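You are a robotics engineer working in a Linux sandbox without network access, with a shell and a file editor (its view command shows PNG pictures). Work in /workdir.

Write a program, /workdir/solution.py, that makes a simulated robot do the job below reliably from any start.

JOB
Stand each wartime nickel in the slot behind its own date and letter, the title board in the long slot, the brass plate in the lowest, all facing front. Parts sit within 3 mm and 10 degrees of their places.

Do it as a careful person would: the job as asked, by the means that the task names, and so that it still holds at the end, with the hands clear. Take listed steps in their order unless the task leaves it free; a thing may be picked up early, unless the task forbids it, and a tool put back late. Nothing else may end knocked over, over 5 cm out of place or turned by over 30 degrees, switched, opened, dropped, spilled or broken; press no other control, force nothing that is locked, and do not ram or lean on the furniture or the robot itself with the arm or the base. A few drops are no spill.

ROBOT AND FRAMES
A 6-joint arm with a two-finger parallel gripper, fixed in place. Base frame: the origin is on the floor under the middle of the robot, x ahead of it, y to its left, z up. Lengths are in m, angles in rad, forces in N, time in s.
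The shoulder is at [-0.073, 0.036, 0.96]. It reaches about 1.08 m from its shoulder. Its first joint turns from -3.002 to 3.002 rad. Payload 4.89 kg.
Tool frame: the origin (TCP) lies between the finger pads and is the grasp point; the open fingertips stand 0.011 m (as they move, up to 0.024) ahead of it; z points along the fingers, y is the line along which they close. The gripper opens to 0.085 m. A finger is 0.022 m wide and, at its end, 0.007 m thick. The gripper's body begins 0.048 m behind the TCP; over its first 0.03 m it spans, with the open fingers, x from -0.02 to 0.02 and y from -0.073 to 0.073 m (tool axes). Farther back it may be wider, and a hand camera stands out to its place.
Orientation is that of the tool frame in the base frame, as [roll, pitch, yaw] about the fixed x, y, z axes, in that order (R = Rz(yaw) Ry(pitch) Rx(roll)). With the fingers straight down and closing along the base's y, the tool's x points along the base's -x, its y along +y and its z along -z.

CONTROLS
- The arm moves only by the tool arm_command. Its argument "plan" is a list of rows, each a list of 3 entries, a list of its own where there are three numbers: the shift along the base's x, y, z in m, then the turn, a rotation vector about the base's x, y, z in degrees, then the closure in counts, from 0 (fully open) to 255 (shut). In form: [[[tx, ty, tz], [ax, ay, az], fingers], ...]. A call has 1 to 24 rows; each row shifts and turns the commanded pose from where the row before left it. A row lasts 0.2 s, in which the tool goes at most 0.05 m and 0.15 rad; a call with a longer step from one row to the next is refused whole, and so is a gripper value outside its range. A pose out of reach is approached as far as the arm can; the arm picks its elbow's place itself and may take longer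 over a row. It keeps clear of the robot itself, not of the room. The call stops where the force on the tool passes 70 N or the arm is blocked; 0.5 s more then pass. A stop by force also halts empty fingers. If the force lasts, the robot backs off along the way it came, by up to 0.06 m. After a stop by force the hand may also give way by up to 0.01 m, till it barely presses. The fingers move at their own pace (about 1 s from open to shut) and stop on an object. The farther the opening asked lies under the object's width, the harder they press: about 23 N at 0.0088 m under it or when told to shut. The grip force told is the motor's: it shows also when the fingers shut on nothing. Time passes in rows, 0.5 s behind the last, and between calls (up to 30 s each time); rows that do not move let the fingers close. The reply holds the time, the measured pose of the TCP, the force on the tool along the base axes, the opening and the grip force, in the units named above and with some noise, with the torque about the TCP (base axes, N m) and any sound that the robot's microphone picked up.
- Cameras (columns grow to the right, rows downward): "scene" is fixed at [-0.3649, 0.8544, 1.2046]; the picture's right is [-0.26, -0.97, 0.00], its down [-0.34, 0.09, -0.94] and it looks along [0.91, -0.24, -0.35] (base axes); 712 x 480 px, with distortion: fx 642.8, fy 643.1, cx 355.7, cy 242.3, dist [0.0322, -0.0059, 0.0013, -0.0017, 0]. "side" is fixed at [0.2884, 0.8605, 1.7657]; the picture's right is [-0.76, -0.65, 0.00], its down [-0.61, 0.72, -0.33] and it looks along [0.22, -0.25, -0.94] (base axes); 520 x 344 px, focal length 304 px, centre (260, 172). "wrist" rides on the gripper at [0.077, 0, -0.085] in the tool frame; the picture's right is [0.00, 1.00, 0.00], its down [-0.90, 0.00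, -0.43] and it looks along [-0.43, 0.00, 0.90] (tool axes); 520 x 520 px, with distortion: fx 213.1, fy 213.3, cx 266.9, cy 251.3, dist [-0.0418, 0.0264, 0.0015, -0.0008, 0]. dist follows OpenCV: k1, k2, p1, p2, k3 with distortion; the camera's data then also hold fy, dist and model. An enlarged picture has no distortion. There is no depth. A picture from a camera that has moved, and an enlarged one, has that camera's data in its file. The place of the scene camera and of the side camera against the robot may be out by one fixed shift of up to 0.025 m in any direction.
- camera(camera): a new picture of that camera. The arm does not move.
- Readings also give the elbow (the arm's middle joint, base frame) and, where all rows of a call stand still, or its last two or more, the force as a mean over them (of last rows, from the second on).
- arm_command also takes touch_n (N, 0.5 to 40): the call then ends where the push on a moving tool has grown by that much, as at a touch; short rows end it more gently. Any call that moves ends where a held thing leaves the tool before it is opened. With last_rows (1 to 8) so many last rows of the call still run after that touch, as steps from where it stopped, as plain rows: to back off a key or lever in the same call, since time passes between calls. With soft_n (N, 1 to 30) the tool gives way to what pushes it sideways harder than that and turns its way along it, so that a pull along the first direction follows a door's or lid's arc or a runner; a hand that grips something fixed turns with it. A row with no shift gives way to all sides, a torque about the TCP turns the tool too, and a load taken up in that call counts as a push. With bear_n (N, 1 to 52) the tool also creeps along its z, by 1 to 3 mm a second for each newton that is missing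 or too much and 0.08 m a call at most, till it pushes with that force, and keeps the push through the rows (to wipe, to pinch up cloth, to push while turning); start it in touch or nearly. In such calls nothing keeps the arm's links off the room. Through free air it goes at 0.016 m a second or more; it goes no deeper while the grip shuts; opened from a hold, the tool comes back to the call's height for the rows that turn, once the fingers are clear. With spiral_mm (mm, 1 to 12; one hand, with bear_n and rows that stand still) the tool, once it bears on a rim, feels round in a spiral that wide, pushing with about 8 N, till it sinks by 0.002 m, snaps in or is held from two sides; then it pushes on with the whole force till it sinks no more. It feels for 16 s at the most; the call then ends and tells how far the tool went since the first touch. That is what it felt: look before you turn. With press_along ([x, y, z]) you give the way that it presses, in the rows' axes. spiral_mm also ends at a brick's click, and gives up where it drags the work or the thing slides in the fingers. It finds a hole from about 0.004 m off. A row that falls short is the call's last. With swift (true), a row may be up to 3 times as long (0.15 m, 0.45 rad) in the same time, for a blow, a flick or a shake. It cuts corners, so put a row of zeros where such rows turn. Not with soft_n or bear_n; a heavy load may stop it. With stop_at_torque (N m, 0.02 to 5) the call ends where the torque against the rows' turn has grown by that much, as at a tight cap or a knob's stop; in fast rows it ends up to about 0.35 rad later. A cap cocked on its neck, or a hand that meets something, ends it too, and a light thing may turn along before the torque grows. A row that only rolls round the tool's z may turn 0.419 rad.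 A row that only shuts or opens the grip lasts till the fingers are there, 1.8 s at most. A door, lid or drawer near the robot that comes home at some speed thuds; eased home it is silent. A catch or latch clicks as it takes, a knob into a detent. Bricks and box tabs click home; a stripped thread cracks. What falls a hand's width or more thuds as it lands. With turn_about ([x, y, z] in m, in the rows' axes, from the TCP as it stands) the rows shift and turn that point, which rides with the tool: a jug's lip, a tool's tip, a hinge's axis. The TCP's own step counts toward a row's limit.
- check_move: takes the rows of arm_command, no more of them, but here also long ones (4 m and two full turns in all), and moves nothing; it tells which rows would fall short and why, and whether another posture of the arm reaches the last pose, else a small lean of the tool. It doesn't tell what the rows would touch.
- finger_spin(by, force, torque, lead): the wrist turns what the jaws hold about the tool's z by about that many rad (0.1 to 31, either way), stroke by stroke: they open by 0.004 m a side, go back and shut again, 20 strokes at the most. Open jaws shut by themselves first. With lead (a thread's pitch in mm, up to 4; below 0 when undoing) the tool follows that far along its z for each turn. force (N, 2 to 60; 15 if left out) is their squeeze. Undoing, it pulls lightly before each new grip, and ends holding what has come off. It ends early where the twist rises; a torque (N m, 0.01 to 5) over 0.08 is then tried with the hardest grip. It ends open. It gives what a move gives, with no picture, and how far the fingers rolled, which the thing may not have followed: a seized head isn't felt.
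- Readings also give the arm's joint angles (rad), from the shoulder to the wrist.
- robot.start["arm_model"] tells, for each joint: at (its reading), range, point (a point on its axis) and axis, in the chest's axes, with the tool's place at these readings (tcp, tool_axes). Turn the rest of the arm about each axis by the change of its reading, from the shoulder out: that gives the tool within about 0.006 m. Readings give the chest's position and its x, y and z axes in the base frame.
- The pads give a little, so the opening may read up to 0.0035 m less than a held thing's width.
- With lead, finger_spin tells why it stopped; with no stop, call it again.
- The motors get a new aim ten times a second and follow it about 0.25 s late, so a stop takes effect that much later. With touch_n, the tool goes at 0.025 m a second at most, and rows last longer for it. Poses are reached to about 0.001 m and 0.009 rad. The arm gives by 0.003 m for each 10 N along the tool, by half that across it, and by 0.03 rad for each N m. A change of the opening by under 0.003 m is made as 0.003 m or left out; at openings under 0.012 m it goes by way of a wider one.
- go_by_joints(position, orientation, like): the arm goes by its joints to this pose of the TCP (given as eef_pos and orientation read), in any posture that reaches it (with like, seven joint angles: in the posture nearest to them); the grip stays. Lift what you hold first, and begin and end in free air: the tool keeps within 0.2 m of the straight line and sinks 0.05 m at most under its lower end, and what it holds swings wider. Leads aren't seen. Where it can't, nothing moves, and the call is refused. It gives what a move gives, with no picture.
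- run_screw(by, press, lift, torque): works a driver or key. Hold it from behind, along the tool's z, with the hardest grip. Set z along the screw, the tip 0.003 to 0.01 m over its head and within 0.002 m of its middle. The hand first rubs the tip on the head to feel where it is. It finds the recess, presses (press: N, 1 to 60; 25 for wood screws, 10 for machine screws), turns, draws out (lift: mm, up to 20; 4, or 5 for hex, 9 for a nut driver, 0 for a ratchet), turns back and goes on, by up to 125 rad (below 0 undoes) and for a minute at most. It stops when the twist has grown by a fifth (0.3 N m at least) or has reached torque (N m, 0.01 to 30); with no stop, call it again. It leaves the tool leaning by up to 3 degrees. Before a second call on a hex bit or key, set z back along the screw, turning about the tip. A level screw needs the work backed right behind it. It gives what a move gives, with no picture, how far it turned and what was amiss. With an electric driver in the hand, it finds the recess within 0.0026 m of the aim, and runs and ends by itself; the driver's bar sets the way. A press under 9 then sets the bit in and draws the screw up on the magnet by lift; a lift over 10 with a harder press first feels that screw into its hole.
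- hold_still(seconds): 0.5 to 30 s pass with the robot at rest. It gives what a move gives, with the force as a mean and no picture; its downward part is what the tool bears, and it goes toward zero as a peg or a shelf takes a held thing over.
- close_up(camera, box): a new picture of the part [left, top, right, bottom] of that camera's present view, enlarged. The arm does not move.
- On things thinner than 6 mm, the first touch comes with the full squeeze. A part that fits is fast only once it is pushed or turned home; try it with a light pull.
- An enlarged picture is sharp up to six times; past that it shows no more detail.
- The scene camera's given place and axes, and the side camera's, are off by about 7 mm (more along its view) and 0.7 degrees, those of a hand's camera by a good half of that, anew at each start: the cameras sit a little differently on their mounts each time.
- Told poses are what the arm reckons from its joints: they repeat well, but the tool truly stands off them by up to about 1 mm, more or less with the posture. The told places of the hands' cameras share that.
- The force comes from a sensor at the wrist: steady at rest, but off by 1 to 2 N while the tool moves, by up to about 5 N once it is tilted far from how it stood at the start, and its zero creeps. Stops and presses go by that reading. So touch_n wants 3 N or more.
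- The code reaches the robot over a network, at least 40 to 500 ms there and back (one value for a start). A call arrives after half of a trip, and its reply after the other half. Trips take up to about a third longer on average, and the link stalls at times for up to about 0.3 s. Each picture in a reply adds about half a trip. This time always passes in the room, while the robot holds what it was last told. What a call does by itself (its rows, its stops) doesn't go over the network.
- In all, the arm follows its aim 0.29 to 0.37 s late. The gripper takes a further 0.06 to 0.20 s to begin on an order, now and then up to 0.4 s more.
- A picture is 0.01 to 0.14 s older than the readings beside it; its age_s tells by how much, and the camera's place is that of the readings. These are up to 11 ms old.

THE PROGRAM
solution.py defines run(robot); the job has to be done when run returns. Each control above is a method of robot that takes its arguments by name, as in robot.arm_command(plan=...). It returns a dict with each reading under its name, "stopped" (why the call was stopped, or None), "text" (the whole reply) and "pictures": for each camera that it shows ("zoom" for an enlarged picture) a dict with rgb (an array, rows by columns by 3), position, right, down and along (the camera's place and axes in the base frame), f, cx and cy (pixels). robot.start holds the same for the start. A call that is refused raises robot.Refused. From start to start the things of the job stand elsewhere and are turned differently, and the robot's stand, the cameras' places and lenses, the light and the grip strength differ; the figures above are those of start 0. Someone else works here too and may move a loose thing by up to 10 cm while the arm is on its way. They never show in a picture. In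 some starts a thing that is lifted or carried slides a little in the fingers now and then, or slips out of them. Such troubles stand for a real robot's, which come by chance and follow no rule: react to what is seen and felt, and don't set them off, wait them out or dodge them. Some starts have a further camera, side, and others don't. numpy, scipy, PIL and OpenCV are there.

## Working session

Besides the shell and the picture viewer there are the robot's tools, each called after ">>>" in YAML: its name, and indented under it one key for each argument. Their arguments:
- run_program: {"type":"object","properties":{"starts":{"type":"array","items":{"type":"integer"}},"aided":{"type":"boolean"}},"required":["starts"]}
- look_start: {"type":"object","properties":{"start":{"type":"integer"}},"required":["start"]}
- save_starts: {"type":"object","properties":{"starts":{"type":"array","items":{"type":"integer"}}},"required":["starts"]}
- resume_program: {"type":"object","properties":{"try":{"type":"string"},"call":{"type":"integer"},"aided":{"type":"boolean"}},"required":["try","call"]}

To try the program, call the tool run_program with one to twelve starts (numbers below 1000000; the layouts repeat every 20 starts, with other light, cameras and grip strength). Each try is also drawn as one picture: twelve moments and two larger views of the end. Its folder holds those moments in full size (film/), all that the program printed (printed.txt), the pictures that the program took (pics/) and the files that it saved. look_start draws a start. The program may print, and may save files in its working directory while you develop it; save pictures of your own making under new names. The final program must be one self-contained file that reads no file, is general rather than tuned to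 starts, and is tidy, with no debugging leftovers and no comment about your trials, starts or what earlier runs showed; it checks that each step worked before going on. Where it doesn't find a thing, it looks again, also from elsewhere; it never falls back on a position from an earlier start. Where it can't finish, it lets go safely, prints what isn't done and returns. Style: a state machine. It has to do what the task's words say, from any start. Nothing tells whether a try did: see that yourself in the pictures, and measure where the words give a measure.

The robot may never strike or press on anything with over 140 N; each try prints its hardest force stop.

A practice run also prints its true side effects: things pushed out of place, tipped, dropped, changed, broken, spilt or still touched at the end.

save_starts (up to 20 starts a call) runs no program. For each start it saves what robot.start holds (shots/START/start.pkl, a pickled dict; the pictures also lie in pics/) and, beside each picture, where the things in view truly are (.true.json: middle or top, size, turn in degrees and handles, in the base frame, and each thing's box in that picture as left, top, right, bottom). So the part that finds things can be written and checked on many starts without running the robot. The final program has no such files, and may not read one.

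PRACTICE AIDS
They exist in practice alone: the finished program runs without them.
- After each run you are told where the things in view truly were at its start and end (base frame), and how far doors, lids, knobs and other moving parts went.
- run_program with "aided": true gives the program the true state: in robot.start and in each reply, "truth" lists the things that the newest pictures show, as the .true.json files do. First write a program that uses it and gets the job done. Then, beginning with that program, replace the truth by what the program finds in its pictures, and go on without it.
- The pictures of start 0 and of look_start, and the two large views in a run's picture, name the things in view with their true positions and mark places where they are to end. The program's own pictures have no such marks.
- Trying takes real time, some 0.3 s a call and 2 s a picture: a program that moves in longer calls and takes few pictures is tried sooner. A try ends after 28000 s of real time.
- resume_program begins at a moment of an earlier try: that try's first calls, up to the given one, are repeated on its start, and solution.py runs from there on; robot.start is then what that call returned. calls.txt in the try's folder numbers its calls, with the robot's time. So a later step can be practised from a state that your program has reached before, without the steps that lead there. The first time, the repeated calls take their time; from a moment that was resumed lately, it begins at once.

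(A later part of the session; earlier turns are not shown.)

View /workdir/s610b.png

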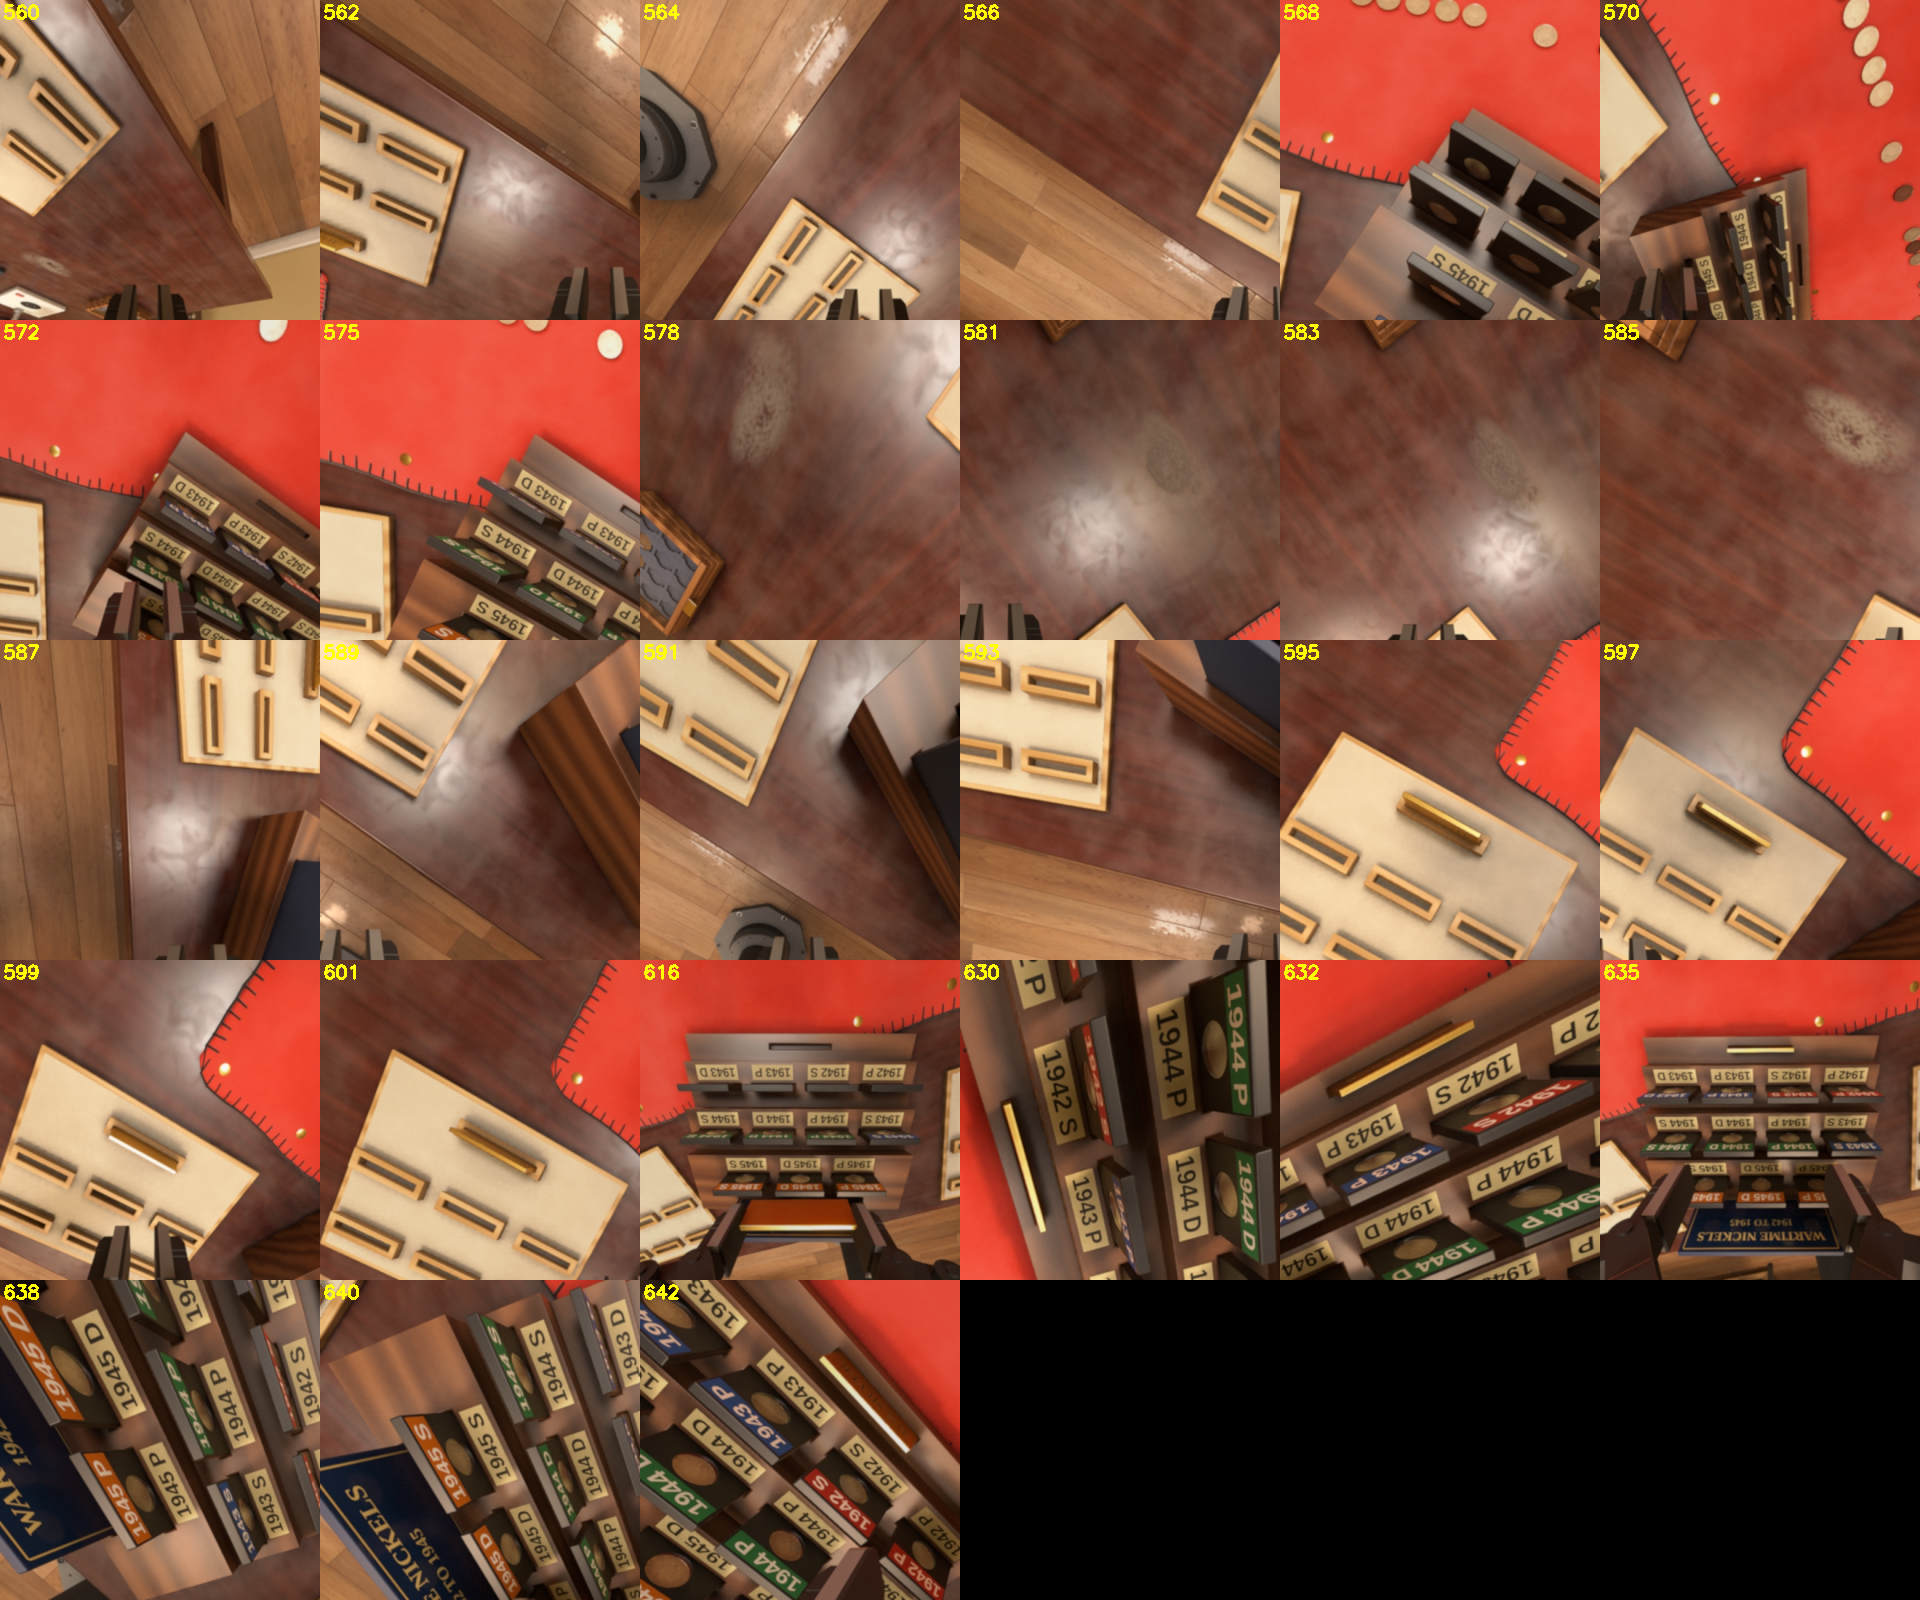

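View /workdir/s606.png

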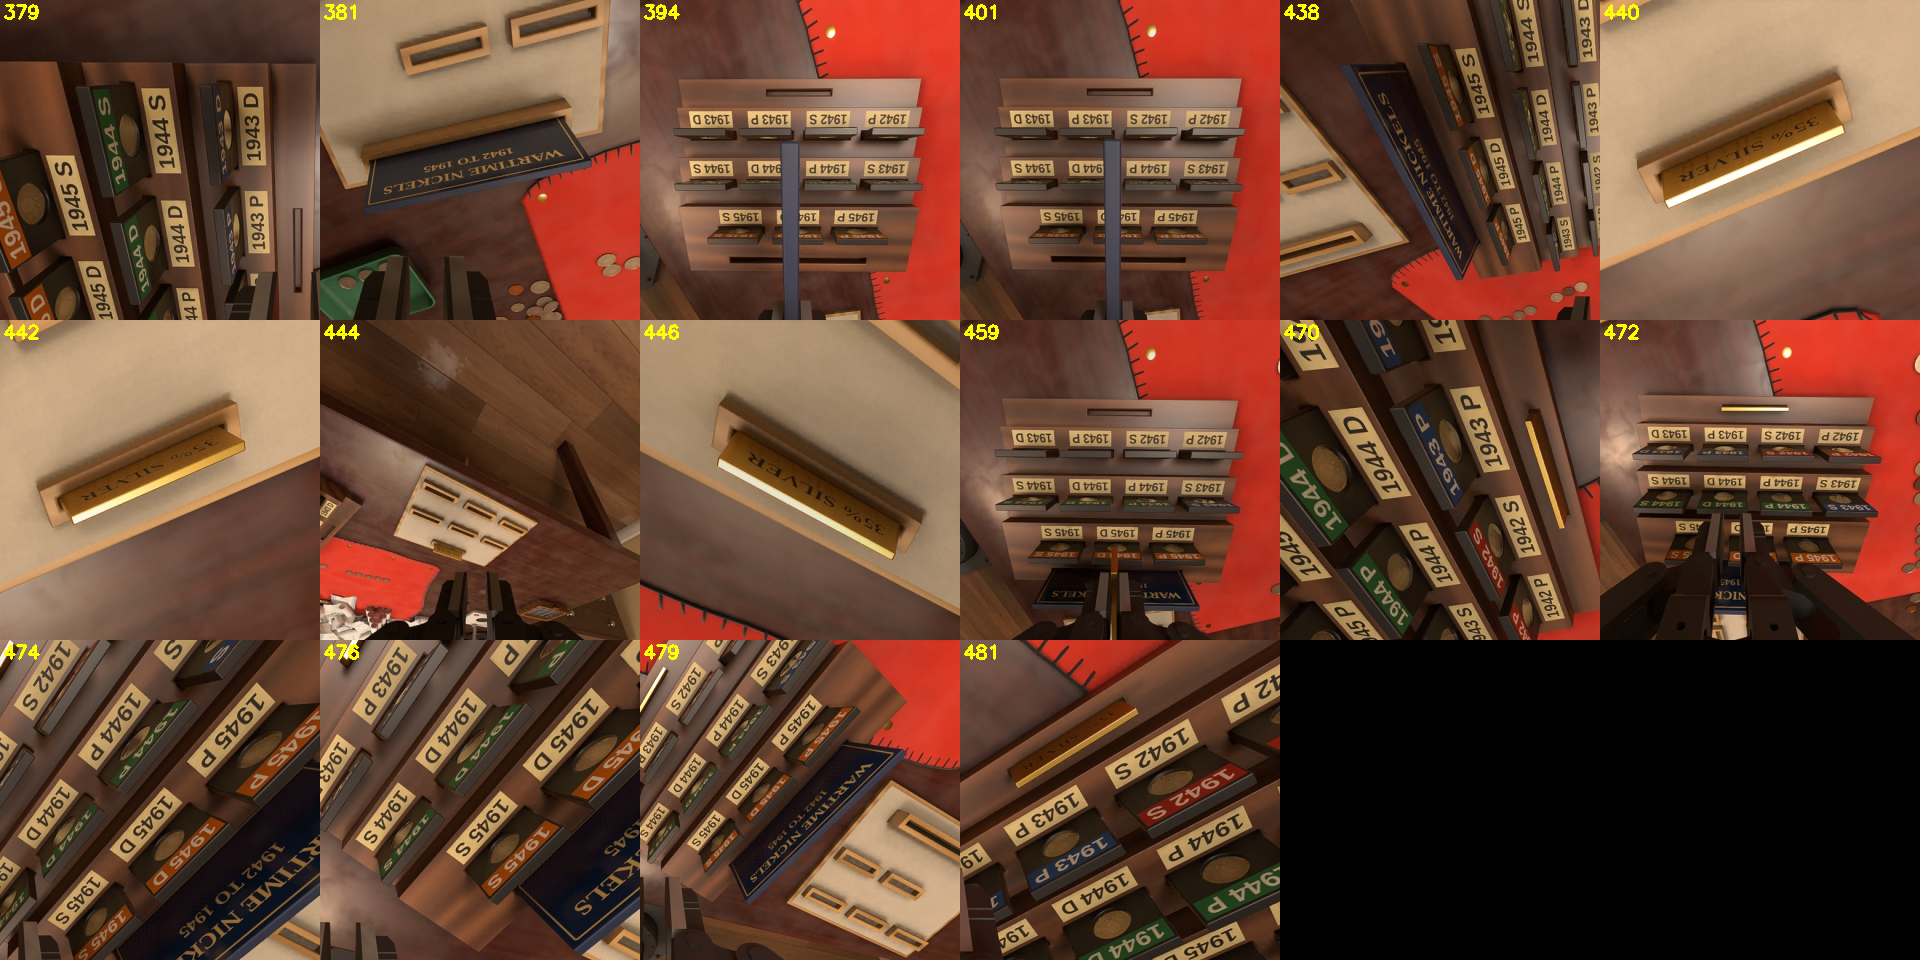

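View /workdir/s612.png

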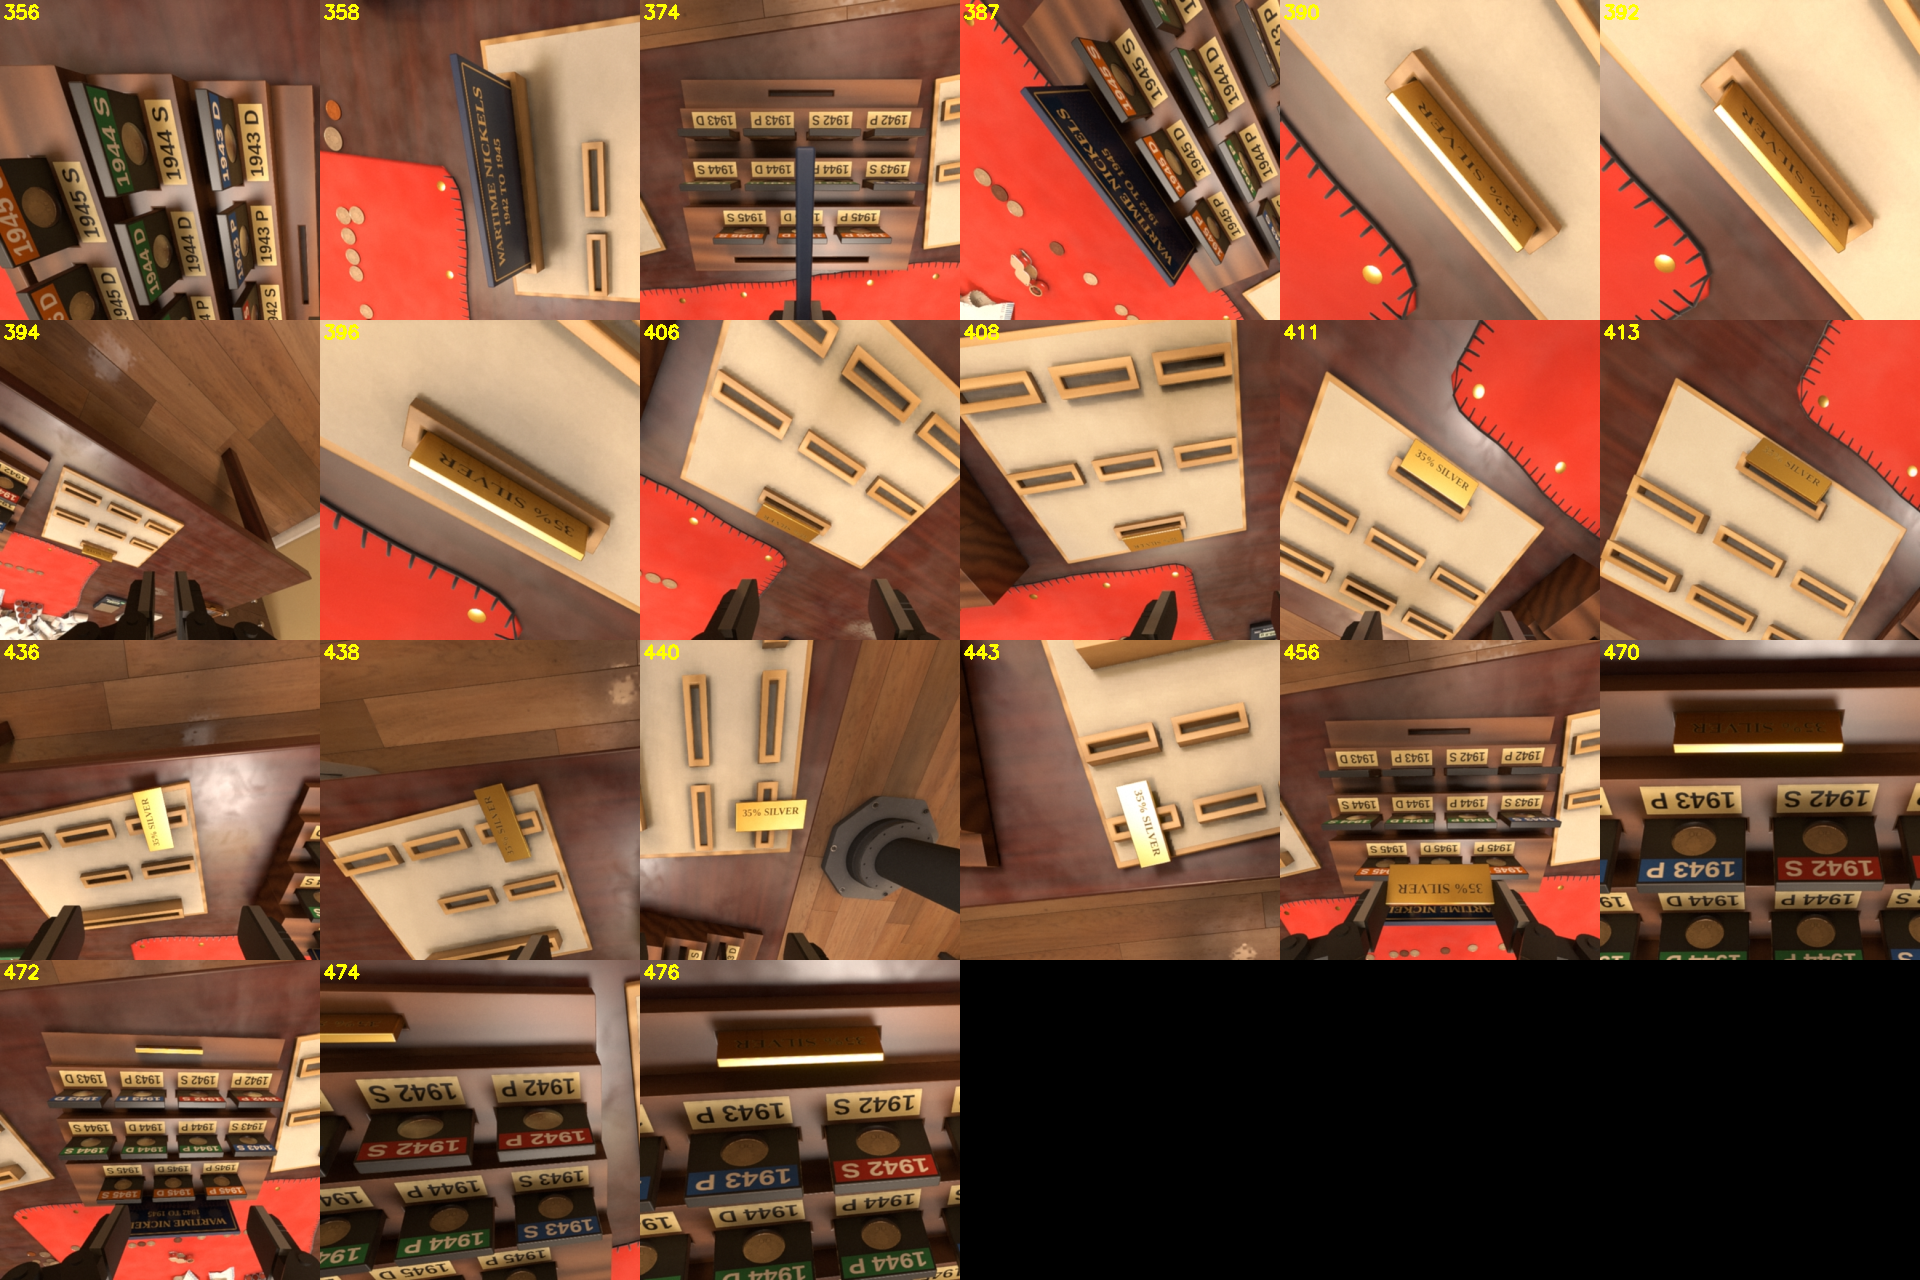

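View /workdir/s615.png

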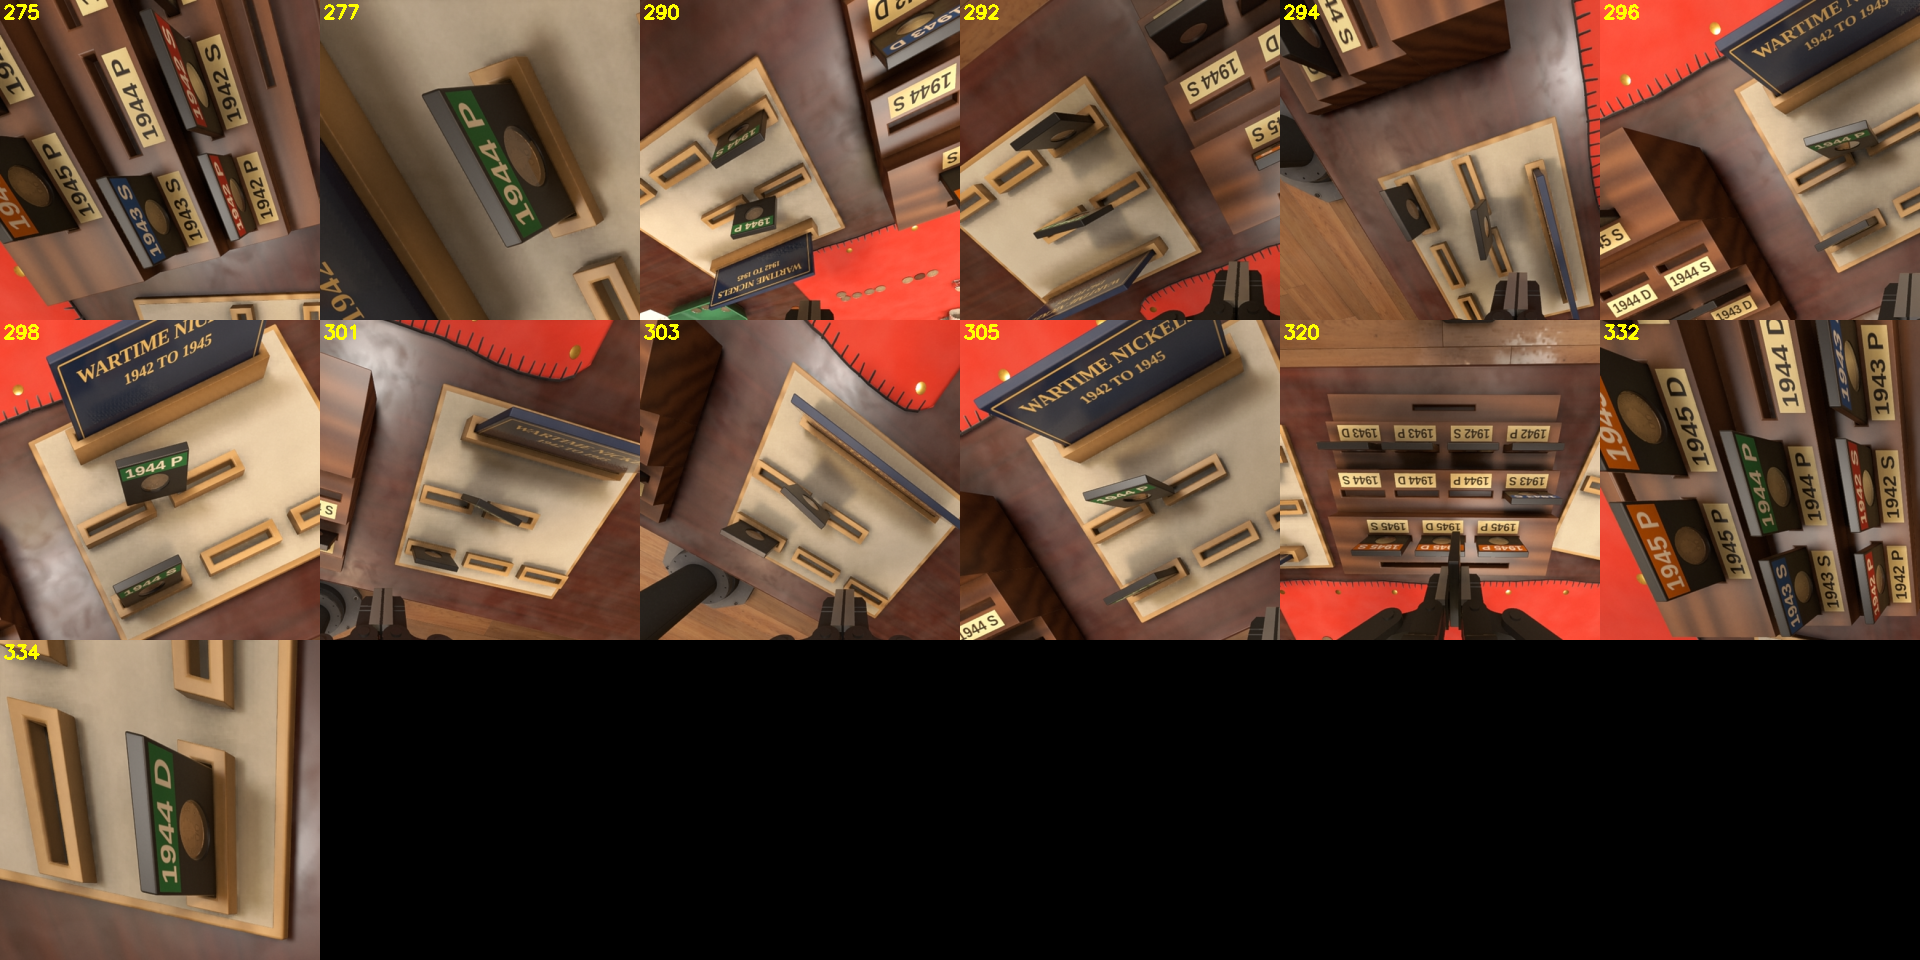

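```bash
cd /workdir && sed -n 1,437p solution.py
```

```text
"""Stands the wartime nickels, the title board and the brass plate in the stepped stand.

The hand camera finds every thing by its lettering. It is first calibrated on the stand's
labels; each part is then sighted, gripped, carried, lowered by touch and checked.
Poses are 4x4 matrices, lengths are in metres. A part's and the stand's x runs along the
lettering, y to the back and z up.
"""
import base64
import functools
import itertools
import math

import cv2
import numpy as np
from scipy.optimize import least_squares, linear_sum_assignment
from scipy.spatial.transform import Rotation

MM = 0.001
DEG = math.pi / 180
UP = np.array([0.0, 0.0, 1.0])


# ---------------------------------------------------------------- poses

def pose(position=(0, 0, 0), rotation=np.eye(3)):
    result = np.eye(4)
    result[:3, :3] = rotation
    result[:3, 3] = position
    return result


def turn(vector):
    return pose(rotation=cv2.Rodrigues(np.array(vector, float))[0])


def upright(position, yaw):
    return pose(position) @ turn(UP * yaw)


def inverse(frame):
    return pose(-frame[:3, 3] @ frame[:3, :3], frame[:3, :3].T)


def shifted(frame, shift):
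    return pose(shift) @ frame


def carry(frame, points):
    """The points as the frame, or each of several frames, places them."""
    origin = frame[:3, 3] if frame.ndim == 2 else frame[..., None, :3, 3]
    return np.asarray(points) @ frame[..., :3, :3].swapaxes(-1, -2) + origin


def nudged(frame, change):
    """The frame shifted by change[:3] and turned by change[3:], both in its own axes."""
    return frame @ pose(change[:3]) @ turn(change[3:6])


def turn_between(first, second):
    return Rotation.from_matrix(second[:3, :3] @ first[:3, :3].T).as_rotvec()


def angle_between(first, second):
    return float(np.linalg.norm(turn_between(first, second)))


def distance(first, second):
    return float(np.linalg.norm(first[:3, 3] - second[:3, 3]))


def bearing(vector):
    return math.atan2(vector[1], vector[0])


def heading(angle):
    return np.array([math.cos(angle), math.sin(angle), 0.0])


def lattice(size, count):
    """Points that fill a box of that size, so many along each edge."""
    return np.array(list(itertools.product(np.linspace(-0.5, 0.5, count), repeat=3))) * size


def corners(size):
    return lattice(size, 2)


# ---------------------------------------------------------------- the things

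# One-bit picture of the lettering at 0.2 mm a pixel: the pieces of the dates and the plate's
# words in the top row, the title board's words below.
LETTERING = """
iVBORw0KGgoAAAANSUhEUgAAAtAAAADNAQAAAAC5+3pdAAANS0lEQVR42u3cz27cNh4HcAosyh4Ma485GOY+Qo8+GKNX6SP46EMQ
MfAhxz7CPsoyyKHHPsIqyKHHapFDVYAr7u/7/VEaamaStSeLBRYYoR5PxtJnKIr88Y+oGnPZDjY3yk/Guz6YFm/4YtxkmpyTfJz1
w4Gf5un5tJd9fY7yTl46vOELPnc5z6RHfKif8nueuXUTjpaDGzmWCl/2dGbahUZ65XvCs2kcwcNsjg3eNIp0FT2TnvH1WTPmOVuT
lzwV2uINXyR9FZ1JZ+yjp/S8qyi0JeFypKXglg6k48tov9LtSvtZM8qVrM+8wMgKKUrylcYxv5vBWLzpks1jPwsQ3J/YWdNG2s02
k25lJ8MXZpRjQUM+DaYbW/kel1ii5G8ZO+p35LzQxo4oSV6vdfe7EKnJLIHtJG/4UtPB9EIPRuh2Atj8cwbtd8bJ3+3gpUq0cgry
l+iHJrajx7Xu3k04QI4HPRo5Ymx4wSpa3C6izLRIh+RED/r21lyDjs50oBvS0QiDemh2jgf0uFA1jcvLHUiPoH0ysoOVEhU70LuW
tAsLPZsmFBqJugE9gu676OSsTYsX436raD8i4S1pbLELSt+QtkqbWS6r0nYqsULpNx1ru9GX9tMR7WacH2kfRNq14Q7RZaUz6OGI
jiZtaP/hgJZCvdKB9H0bHjd0L5cVF/CQbvY0y8vTUapBp1IbSqofQCOiKR0WukkbegLdkEbMIJ1rGgVz3tIoY0CV7sL3pN1oN7SU
9qgqkmd6y9o4bGlX4l5N49wKHa8Xes0QKXzRkYbK036j9LQWvkJrZndKv0UWunlLXx3TA2iXtLaYWf7aMgaWKkPaaoNgOkOaIcQh
wpD28eqQFk+qSwSNBLuMmqX0XFV0oTX8yjmBvvWkJYAs9HDDH6e1kfQsLYwnjeCDZDTTno5ofzqWW8OozbRMxt86jfgJ9IgL+kqO
kaA1tiud3wkdQHdshINUZ6XzGlSV1iYSOYiSeN3gOsr3F3q8U3rqhkIjwEvdBd0PmiEWYUDDa2kKlG4ZwiXbfuqCna5ZhbosNDsG
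oMcbXP6w7xTk2KPC4dQ16OFKILyGpQFTujScPa6ZBCB/z35EKPT0o2TKFWhTaBwd37Au4+uQee0gtI1GaRSvqNXJ8zr6wEp4J3GV
XQGl7fSg9Lin+9zFhKO1r4M4FLX89HHpLBS6IS0uisTdzutOhU6gvxO6XzJEWrfuPWmtyGL46Cp63NOmm7Vyg364b1k3C92kn/ix
1j6l27HQXisbr0va06Gi24oelHYLPQ+F9istR37If8oF6jTUy3WJegKgtf4tNEOBO0X/gF2VbocNjYLQa9eoD33pJvW8kkoTXWn5
r4kSss13crlJXxX6VVVlQDyR1hSepIdCM+1KW9LfL/QN9hb6zmnbuKGbEjNP026hm9B+ZO8gHNKh0PaItiy5wxdoqYO+tNvtxyiG
Q8srtDuml6bASB8BlT0zXd1Kt3i3oTulY/s+omiTdtKmk34lsbbQbFEYnqSLg8o+s8BJkyIlBDTf7emOJciC9u/Rl7mWuIrOQqv0
HenRPMBb4zWvjRQ4pZnl6N7x3UpLRxL9eaGH7u3QBckBf4ui53EogovnsGEUpo8ae92sOVFoxjt8XiJfoRHypQ8rfSgzZZPkL3el
5ZCUTT3oW4Yj6VKafuS3JO0EC+1R89rMcRKCavZ7mte11YAiP/h1Z1gSejm5+AN2ut4OZYQt44CVznlpIkoDVmiELx2bxGeNkuTw
ZfSidBkVaBORajqQfvaogMMf3b/Q5RwcRzVTTb9wmES65/6F1vEYuw064FjoZLTReBHd6QCh0PpFlk1E5CBY9xv11/MHu0iNRgdf
rmDLLwLNotIv+714IH3ZLttlu2yX7f9kTlWDO2euGPEDX9G3zJENsM8fs7aJlo165HudLP3LMRerZiax/zlymq1Ho4PGNWfpcX/U
AUH+nLUlRzJafDpyH/mLdAPZp5MOoo7o+pwOaAzoCs35z5ruleY4OC00ug3hBF3m+Fa6YapzoceVjmy/s2YIp13TkiHIM+noTeir
8Zx0sGhr2iEJEUMNJF927qdmlgFvF7uk880888ARVD9zDIXRL7qMGBdjrkTTwy7GbPc0ph5l8OBDU+Zs27kZ5ZcDjQnxRtIhSWt0
jhmzCmjo0beMuKzSGcZfR8POhIys31RTwRxNgZ5BBzc3g/QPbfRToRNHdDocD+Y1aIy4XUQfGQPfxN4/Z4tGs6smsJU2C21zE/f0
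eEBH0JJKzD6Q7kyh+zIRdbuhkV+iLvTbDW0L/VjT6Hgr/WZD+y09LjSnUiVjvkYPSruFxrRbTcdDepIcsr+foictzEI/kB4LPRea
/beEv56gZWzQ4bq6X75Oa6dyUhofNLJrcIPSP60ZclXR00oHpYP8xCaQljrya02nQictXaEtc2Fmpbd3T3oc4N6ttM7mgP6bsD/v
6d0R7RHNKnozZkC9SkYOf+J9hi3987ylpTqS9gvdmW2q06aH/R9o31a0jNuUngr9xmxTnQ9oKdESZ5qv0hy97XwOWzodpHozHkHo
mhvSw54OSr/L5lbpG9LtAf120sTdF7rN6YDOQneF1lsne3qnNIvrTkLqhn5XUr2n6xxpMW5sEFZO0E85FHpX6IF0V+ifD2i3GaG1
eaVHjXxmn9dCvwatmWp2MlDf0P+Y9QZlMhr57GbI2mb7R35CBVYa13ul3y605uFOAv6GLrc5OXQt9FS3wU+f8hPCTg/6D/ytouNU
0ffmiA4bepmFXuh3n/IH0tNya26lwyHdp6/S0g7NG/o96Gmh44b+OG7p+YCOnFVc6c0dWgv6t2hYKa2m44ieUQZAd3lDf84a+V6X
ErLOAhf6V9JZb5F+2NL956Gib9i3qMr1+zKdvRQ+tP+handzKP0a0G+3GbLSN0q3Wzrm6YDuTtNo8wJOcU/jfh6xq5N06LUBe7XS
daevwVwqZ1iU7k/TRml3QHdpE57KoWvjuKW7qvC54A/o0gjv4/V8QJsDWsKwRT+OdF1lhA4Vfb/0SlYaAdpv6L6mMY2Dfl+bjyo6
aF/TRul925hDleq/vuJ09L7dXWiHbEEiqwyRryv09REdK/qK9MPNAZ0Qs/f0/GV6x71LPwT9t4ACAfqG9Hijd1W2dBsK7XJNO6YQ
9K3S3ZZGR3dLd2HTW1CaqxaCq9vGY1rPge0FO2bofCXGxNM0rvlCo9P8FbrlBJtde6qZd+2VbsbbYzphglhOjs1uTdt0kmYneDhJ
9xXtdS0Ce/Gkh0KnDb1T2um/OJYA3Wshf620X+YFa7rjTUnkBrvrUS9YbHghsPbijdJWaWmR2oE3Ild6xPKFYOYDGrdgMSzECIPD
rIHl3Q/oRUj5y+900QjuRrGLhDGUjmVY2RtMj8uX+dHWNG6DTBx35IQ1HaxCHJgiZGK9Ruz19h1KmjQZCMmYI40M3hKzEY8dR49+
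0zYqzUKUkw4y2cJJvBrkX5JHOm6cdSBIeh2SzjpEFbBd6LqvKl3kZqxon7nWiWQyDwudCv1o9PY6Qw9SoANWpjq67fy2ixz2MUM6
LnKpM0R/l9HuXE8hD6cnret/2cv0ymW7bJftsl22y3bZLttlu2yX7bJdthdvXNt3jdG9TsyPvEm7DDyHs9026B2WjvfqeIcVA30d
7N4Zvdk66ZKrF24d1mwFXZ856s1kjK45E9skvTXZJPOCBWf7WcVg8t8jfvd+Wug86O2AWSepbWrOoDFNNOMmXA6vkee9zZ9mzHLy
zjCeXOgNl0W+nG5zsAkPfOTwiNmE1/JmtzwM0clvLFU+j/akeSuF9KPQt1hkyYeWMG/UYbrzPDq65JRulDagOR+iNJ5xaV7y5NY+
1W7i4snwgHWmpCU3Fror9Dmlu9CS5z/WNJez2kJ359H9SpND0q/8WNOD6VMTz6TtxFrerI+5jOtzKd3gv41OW7orSzQXOn8TvetP
0Fbp5vP5eS30a9DzSXpsPn0T/Si0/QJtP3wTPW7oYaW90O5cOtq00Kmm455+Ss2f83m0hJ8BUWg6oCXz/ejH1p5V0SVDmtklG79A
t5PgZzYFQmPJd8CS+9Hoze+Kdqkbb7HopBvPoA1mu0FzWUZNW05tjztchPYsuheaDxDGY1pOabwnPZ1D+5yu+RXhmMa8+yNodxZt
f0m3pM1xuUYmT/jt0jm0HLZDKtdnQqraiIUxvPF/No2V4k06TX/UZfXn0ngMwY5mH68P6KhV9QyaTzi4wRw0Bf81uo2mlJAN3b3/
dtqHJdVVs7vSZ+V1ExyeHB67mrblwcofDB6BzU/n0RYP6DW4+7XE66WLY7ESAHFrdmdVmWijPniqj+cXmolcaAm74Qyaq9ci6GVR
B5sbSharidgJdqE9j+4OaDwAi0LusvGoo0JH/+LIJ6HJooVZaasPc3AII0MQ3yz0GT3V2f6Lz2+E8lwOn+gbuBxBhiDtL7ijl+zY
xzNofdiwK/+XBdJlmQ1oLgXCg0cvbhvbX43Z3O3UuqJLmnqspEVqpyaf0aLr+O7oZPaF8zKuvmyX7bJdtv/t9m/xi2tIwg0xaQAA
AABJRU5ErkJggg==
"""
SHEET = cv2.imdecode(np.frombuffer(base64.b64decode(LETTERING), np.uint8), 0) / np.float32(255)
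DATES = ["1942 P", "1942 S", "1943 P", "1943 D", "1943 S", "1944 P", "1944 D", "1944 S",
         "1945 P", "1945 D", "1945 S"]
FACE = pose(rotation=[[1, 0, 0], [0, 0, -1], [0, 1, 0]])
QUARTER_TURNS = [turn([0, quarter * math.pi / 2, 0]) for quarter in range(4)]
HALF_TURNS = [np.eye(4), turn(UP * math.pi)]
BRASS_TONES = ("etched", "dull")


def without_sheen(flat, pitch, tone):
    """Words on brass are faint beside its sheen, so in their tones only the strokes are kept."""
    if tone not in BRASS_TONES:
        return flat
    return flat - cv2.GaussianBlur(flat, (0, 1), 3 * MM / pitch)


class Print:
    """Lettering on a thing: its picture, its place there and the tone in which it is bright."""

    def __init__(self, ink, width, place, tone, date=None):
        self.ink, self.place, self.tone, self.date = ink, place, tone, date
        self.size = np.array([width, width * ink.shape[0] / ink.shape[1]])

    def picture(self, pitch, blur=0.7):
        cols, rows = np.round(self.size / pitch).astype(int)
        step = pitch * self.ink.shape[1] / self.size[0]
        soft = cv2.GaussianBlur(self.ink, (0, 0), blur * step)
        across, down = np.array(self.ink.shape[::-1]) - 1 - step * np.array([cols - 1, rows - 1])
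        grid = np.array([[step, 0, across / 2], [0, step, down / 2]])
        picture = cv2.warpAffine(soft, grid, (cols, rows), borderMode=cv2.BORDER_REPLICATE,
                                 flags=cv2.INTER_LINEAR | cv2.WARP_INVERSE_MAP)
        return without_sheen(picture, pitch, self.tone)


def date_ink(date):
    """The date set from its pieces. Dates are printed to one width, so a wide D shrinks them."""
    digit, letter = 105 + 40 * "2345".index(date[3]), 265 + 50 * "PDS".index(date[5])
    ink = np.zeros((60, 210), np.float32)
    ink[5:55, 5:110] = SHEET[:50, :105]
    ink[5:55, 110:150] = SHEET[:50, digit:digit + 40]
    ink[5:55, 160:210] = SHEET[:50, letter:letter + 50]
    scale = 0.9846 if date[5] == "D" else 1.0
    return cv2.warpAffine(ink, np.array([[scale, 0, 6.5 * (1 - scale)],
                                         [0, scale, 29.5 * (1 - scale)]]), (210, 60))


DATE_INK = {date: date_ink(date) for date in DATES}
DATE_INK[None] = np.mean(list(DATE_INK.values()), axis=0)


class Kind:
    """A sort of part: its size, how deep its slot is and how high its rest on the tray."""

    def __init__(self, size, slot_depth, rest_height, overlap, lean):
        self.size = np.array(size) * MM
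        self.slot_depth, self.rest_height = slot_depth * MM, rest_height * MM
        self.overlap, self.lean = overlap * MM, lean * DEG
        self.standoff = pose([0, 0, -self.overlap - 8 * MM])
        self.spins = QUARTER_TURNS if size[0] == size[2] else QUARTER_TURNS[::2]

    def height(self, frame):
        """How high the part stands when it is turned so."""
        return np.abs(frame[2, :3]) @ self.size

    def face_print(self, ink, width, x, z, tone):
        place = pose([x * MM, -self.size[1] / 2, z * MM]) @ FACE
        return Print(ink, width * MM, place, tone)


HOLDER = Kind((50, 6, 50), 9, 9, 25, 3.0)
TITLE = Kind((160, 6, 85), 19, 20, 28, 2.0)
PLATE = Kind((70, 4, 28), 8, 9, 13, 4.0)
KINDS = (HOLDER, TITLE, PLATE)
TRAY_SIZE = np.array([240, 200, 8]) * MM
BACK_REST = np.array([0, 68, 0]) * MM


def holder_prints(date):
    return [HOLDER.face_print(DATE_INK[date], 43.0, 0, 16.5, "white")]


TITLE_PRINTS = [TITLE.face_print(SHEET[52:115, 0:355], 70.5, -32.3, 27.7, "gold"),
                TITLE.face_print(SHEET[52:115, 355:680], 64.5, 35.3, 27.7, "gold"),
                TITLE.face_print(SHEET[137:197, 160:520], 71.5, 0, 11.1, "gold")]
# The brass mirrors what is around it, so its words may differ from it in colour alone, and its
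# top edge shines.
PLATE_PRINTS = [PLATE.face_print(SHEET[:50, 415:715], 59.1, 0, 3.3, tone) for tone in BRASS_TONES]
PLATE_EDGE = Print(np.pad(np.ones((20, 345), np.float32), 15), 75 * MM,
                   pose(UP * PLATE.size[2] / 2), "paper")

STAND_SIZE = np.array([260, 200, 70]) * MM
STEPS = [(-100 * MM, 14 * MM), (-72 * MM, 30 * MM), (-24 * MM, 50 * MM), (24 * MM, 70 * MM)]
LABELS = np.array([[63 * (k - (count - 1) / 2), -60.75 + 48 * row, 30.3 + 20 * row]
                   for row, count in enumerate((4, 4, 3)) for k in range(count)]) * MM
LABEL_TO_SLOT = np.array([0, 15, -0.3]) * MM
LONG_SLOT = np.array([0, 86.1, 70]) * MM
LOWEST_SLOT = np.array([0, -87.7, 14]) * MM


def label_print(index, date):
    return Print(DATE_INK[date], 42 * MM, pose(LABELS[index]), "dark", date)


class Part:
    """A thing to be stood, and what is known of it."""

    def __init__(self, name, kind, prints, mouth=None):
        self.name, self.kind, self.prints = name, kind, prints
        self.marks = prints + [PLATE_EDGE] * (kind is PLATE)
        self.mouth = mouth      # the mouth of its own slot, in the stand's frame
        self.rest = None        # its frame as it stood on its tray
        self.pose = None        # its frame as last seen, or None while it is missing
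        self.last = None        # its frame before it went missing
        self.berth = None       # its frame in the stand's, while it is in a slot there
        self.shade = None
        self.read = True        # whether its lettering has shown which way round it is
        self.moved = False
        self.placed = False
        self.leans = False      # whether it is in its place but for leaning
        self.attempts = 0
        self.searches = 0
        self.barred = []        # grasps that have failed on it
        self.cramped = 0        # how often no grasp has had room where it lies

    def berth_at(self, mouth, spin=np.eye(4)):
        """The part's frame in the stand's, when it is stood in that slot and turned so."""
        return shifted(spin, mouth + UP * (self.kind.height(spin) / 2 - self.kind.slot_depth))

    @property
    def seat(self):
        return self.berth_at(self.mouth)

    def mislay(self):
        if self.pose is not None:
            self.last = self.pose
        self.pose, self.berth, self.placed, self.leans = None, None, False, False

# ---------------------------------------------------------------- seeing

TONES = {"white": lambda rgb: rgb.min(axis=2),
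         "gold": lambda rgb: rgb[..., 0],
         "dark": lambda rgb: 255 - (rgb[..., 0] + rgb[..., 1]) / 2,
         "etched": lambda rgb: 255 - rgb[..., 0],
         "dull": lambda rgb: 255 + rgb[..., 2] - rgb[..., 0],
         "paper": lambda rgb: rgb[..., 1]}


class View:
    """An enlarged picture of the hand camera, whose told place is corrected by mount."""

    def __init__(self, picture, mount):
        self.rgb = picture["rgb"].astype(np.float32)
        axes = np.column_stack([picture["right"], picture["down"], picture["along"]])
        self.told = pose(picture["position"], Rotation.from_matrix(axes).as_matrix())
        self.lens = np.array([[picture["f"], 0, picture["cx"] - 0.5],
                              [0, picture["f"], picture["cy"] - 0.5], [0, 0, 1]])
        self.tones = {}
        self.set_mount(mount)

    def set_mount(self, mount):
        self.camera = nudged(self.told, mount)
        self.eye = self.camera[:3, 3]
        self.matrix = self.lens @ inverse(self.camera)[:3]

    def project(self, points):
        image = np.asarray(points) @ self.matrix[:, :3].T + self.matrix[:, 3]
        return image[..., :2] / np.maximum(image[..., 2:], 1e-6)

    def shows(self, points):
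        pixels = self.project(points)
        return ((pixels > 1) & (pixels < np.array(self.rgb.shape[1::-1]) - 2)).all(axis=-1)

    def on_level(self, point, height):
        """Where the line of sight through the point crosses that height."""
        ray = point - self.eye
        return self.eye + ray * (height - self.eye[2]) / ray[2]

    def ground(self, height):
        """The picture's corners on the level plane at that height."""
        rows, cols = self.rgb.shape[:2]
        pixels = np.array([[0, 0, 1], [cols, 0, 1], [cols, rows, 1], [0, rows, 1]])
        rays = pixels @ np.linalg.inv(self.matrix[:, :3]).T
        rays /= np.linalg.norm(rays, axis=1, keepdims=True)
        return self.eye + rays * (height - self.eye[2]) / np.minimum(rays[:, 2:], -0.45)

    def facing(self, plane):
        ray = self.eye - plane[:3, 3]
        return float(ray @ plane[:3, 2] / np.linalg.norm(ray))

    def pitch_at(self, point):
        return float((point - self.eye) @ self.camera[:3, 2] / self.lens[0, 0])

    def flatten(self, plane, shape, pitch, tone):
        """The plane as seen square on, and the map from those pixels to the plane's x, y, 1."""
        if tone not in self.tones:
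            self.tones[tone] = np.ascontiguousarray(TONES[tone](self.rgb))
        grid = np.array([[pitch, 0, -pitch * (shape[1] - 1) / 2],
                         [0, -pitch, pitch * (shape[0] - 1) / 2], [0, 0, 1]])
        flat = cv2.warpPerspective(self.tones[tone], self.matrix @ plane[:, [0, 1, 3]] @ grid,
                                   (int(shape[1]), int(shape[0])),
                                   flags=cv2.INTER_LINEAR | cv2.WARP_INVERSE_MAP,
                                   borderMode=cv2.BORDER_REPLICATE)
        return without_sheen(flat, pitch, tone), grid


def on_plane(plane, grid, pixels):
    pixels = np.asarray(pixels, float)
    return carry(plane, (pixels @ grid[:, :2].T + grid[:, 2]) * [1, 1, 0])


def likeness(flat, pattern):
    """Correlation with the pattern at each shift; patches without contrast score nothing."""
    shape = pattern.shape
    centred = pattern - pattern.mean()
    product = cv2.matchTemplate(flat, centred / np.linalg.norm(centred), cv2.TM_CCORR)
    inner = np.s_[:product.shape[0], :product.shape[1]]
    mean = cv2.boxFilter(flat, -1, shape[::-1], anchor=(0, 0))[inner]
    square = cv2.sqrBoxFilter(flat, -1, shape[::-1], anchor=(0, 0))[inner]
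    return product / np.sqrt((np.maximum(square - mean ** 2, 0) + 4) * pattern.size)


def peaks(scores, least, count):
    tops = (scores >= cv2.dilate(scores, np.ones((7, 15), np.uint8))) & (scores > least)
    rows, cols = np.nonzero(tops)
    best = np.argsort(-scores[rows, cols])[:count]
    return [(float(scores[rows[k], cols[k]]), np.array([cols[k], rows[k]])) for k in best]


class Sighting:
    """Points of a thing, in its own frame, and the pixels at which a view shows them."""

    def __init__(self, view, lettering, points, pixels, score):
        self.view, self.lettering = view, lettering
        self.points, self.pixels, self.score = points, pixels, score

    def misfit(self, frame):
        return (self.view.project(carry(frame, self.points)) - self.pixels).ravel()


def sight(view, frame, lettering, reach):
    """Finds the lettering within reach of where a thing at that frame would show it."""
    plane = frame @ lettering.place
    facing = view.facing(plane)
    if facing < 0.2 or not view.shows(plane[:3, 3]):
        return None
    native = view.pitch_at(plane[:3, 3])
    pitch = max(0.3 * MM, 0.8 * native)
    pattern = lettering.picture(pitch, max(0.7, 0.6 * native / math.sqrt(facing) / pitch))
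    margin = int(reach / pitch) + 3
    flat, grid = view.flatten(plane, np.array(pattern.shape) + 2 * margin, pitch, lettering.tone)
    _, score, _, shift = cv2.minMaxLoc(likeness(flat, pattern))
    if score < 0.4:
        return None
    warp = np.array([[1, 0, shift[0]], [0, 1, shift[1]]], np.float32)
    try:
        score, warp = cv2.findTransformECC(
            pattern, flat, warp, cv2.MOTION_AFFINE,
            (cv2.TERM_CRITERIA_COUNT | cv2.TERM_CRITERIA_EPS, 30, 1e-4), None, 3)
    except cv2.error:
        return None
    spots = corners([0.6, 0.6 * (lettering is not PLATE_EDGE), 0])[::2, :2] * pattern.shape[::-1]
    spots += (np.array(pattern.shape[::-1]) - 1) / 2
    found = on_plane(plane, grid, spots @ warp[:, :2].T + warp[:, 2])
    ends = np.array([[0, 0], [1, 0], [1, 1], [0, 1]]) * pattern.shape[::-1]
    whole = view.shows(on_plane(plane, grid, ends @ warp[:, :2].T + warp[:, 2])).all()
    if score < 0.7 or not whole or np.abs(warp[:, :2] - np.eye(2)).max() > 0.45:
        return None
    return Sighting(view, lettering, on_plane(lettering.place, grid, spots + margin),
                    view.project(found), score)


def sight_all(views, frame, prints, reach):
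    found = (sight(view, frame, lettering, reach) for view in views for lettering in prints)
    return [sighting for sighting in found if sighting]


def solve(sightings, prior, spread):
    """The frame that fits the sightings, within about spread (own axes) of the prior."""
    def misfit(change):
        frame = nudged(prior, change * spread)
        return np.concatenate([s.misfit(frame) / 0.3 for s in sightings] + [change])
    change = least_squares(misfit, np.zeros(6), loss="soft_l1", f_scale=2.0, max_nfev=40).x
    return nudged(prior, change * spread)


def track(views, frame, prints, spread, reach, least=1):
    """Refines a thing's frame on its prints. Gives the frame and the sightings, or None."""
    prior, sightings = frame, []
    for window in (reach, min(reach, 4 * MM), 1.5 * MM):
        sightings = sight_all(views, frame, prints, window)
        if len(sightings) < least:
            return None
        frame = solve(sightings, prior, spread)
    sightings = [s for s in sightings if np.abs(s.misfit(frame)).max() < 2.5]
    return (frame, sightings) if len(sightings) >= least else None
```

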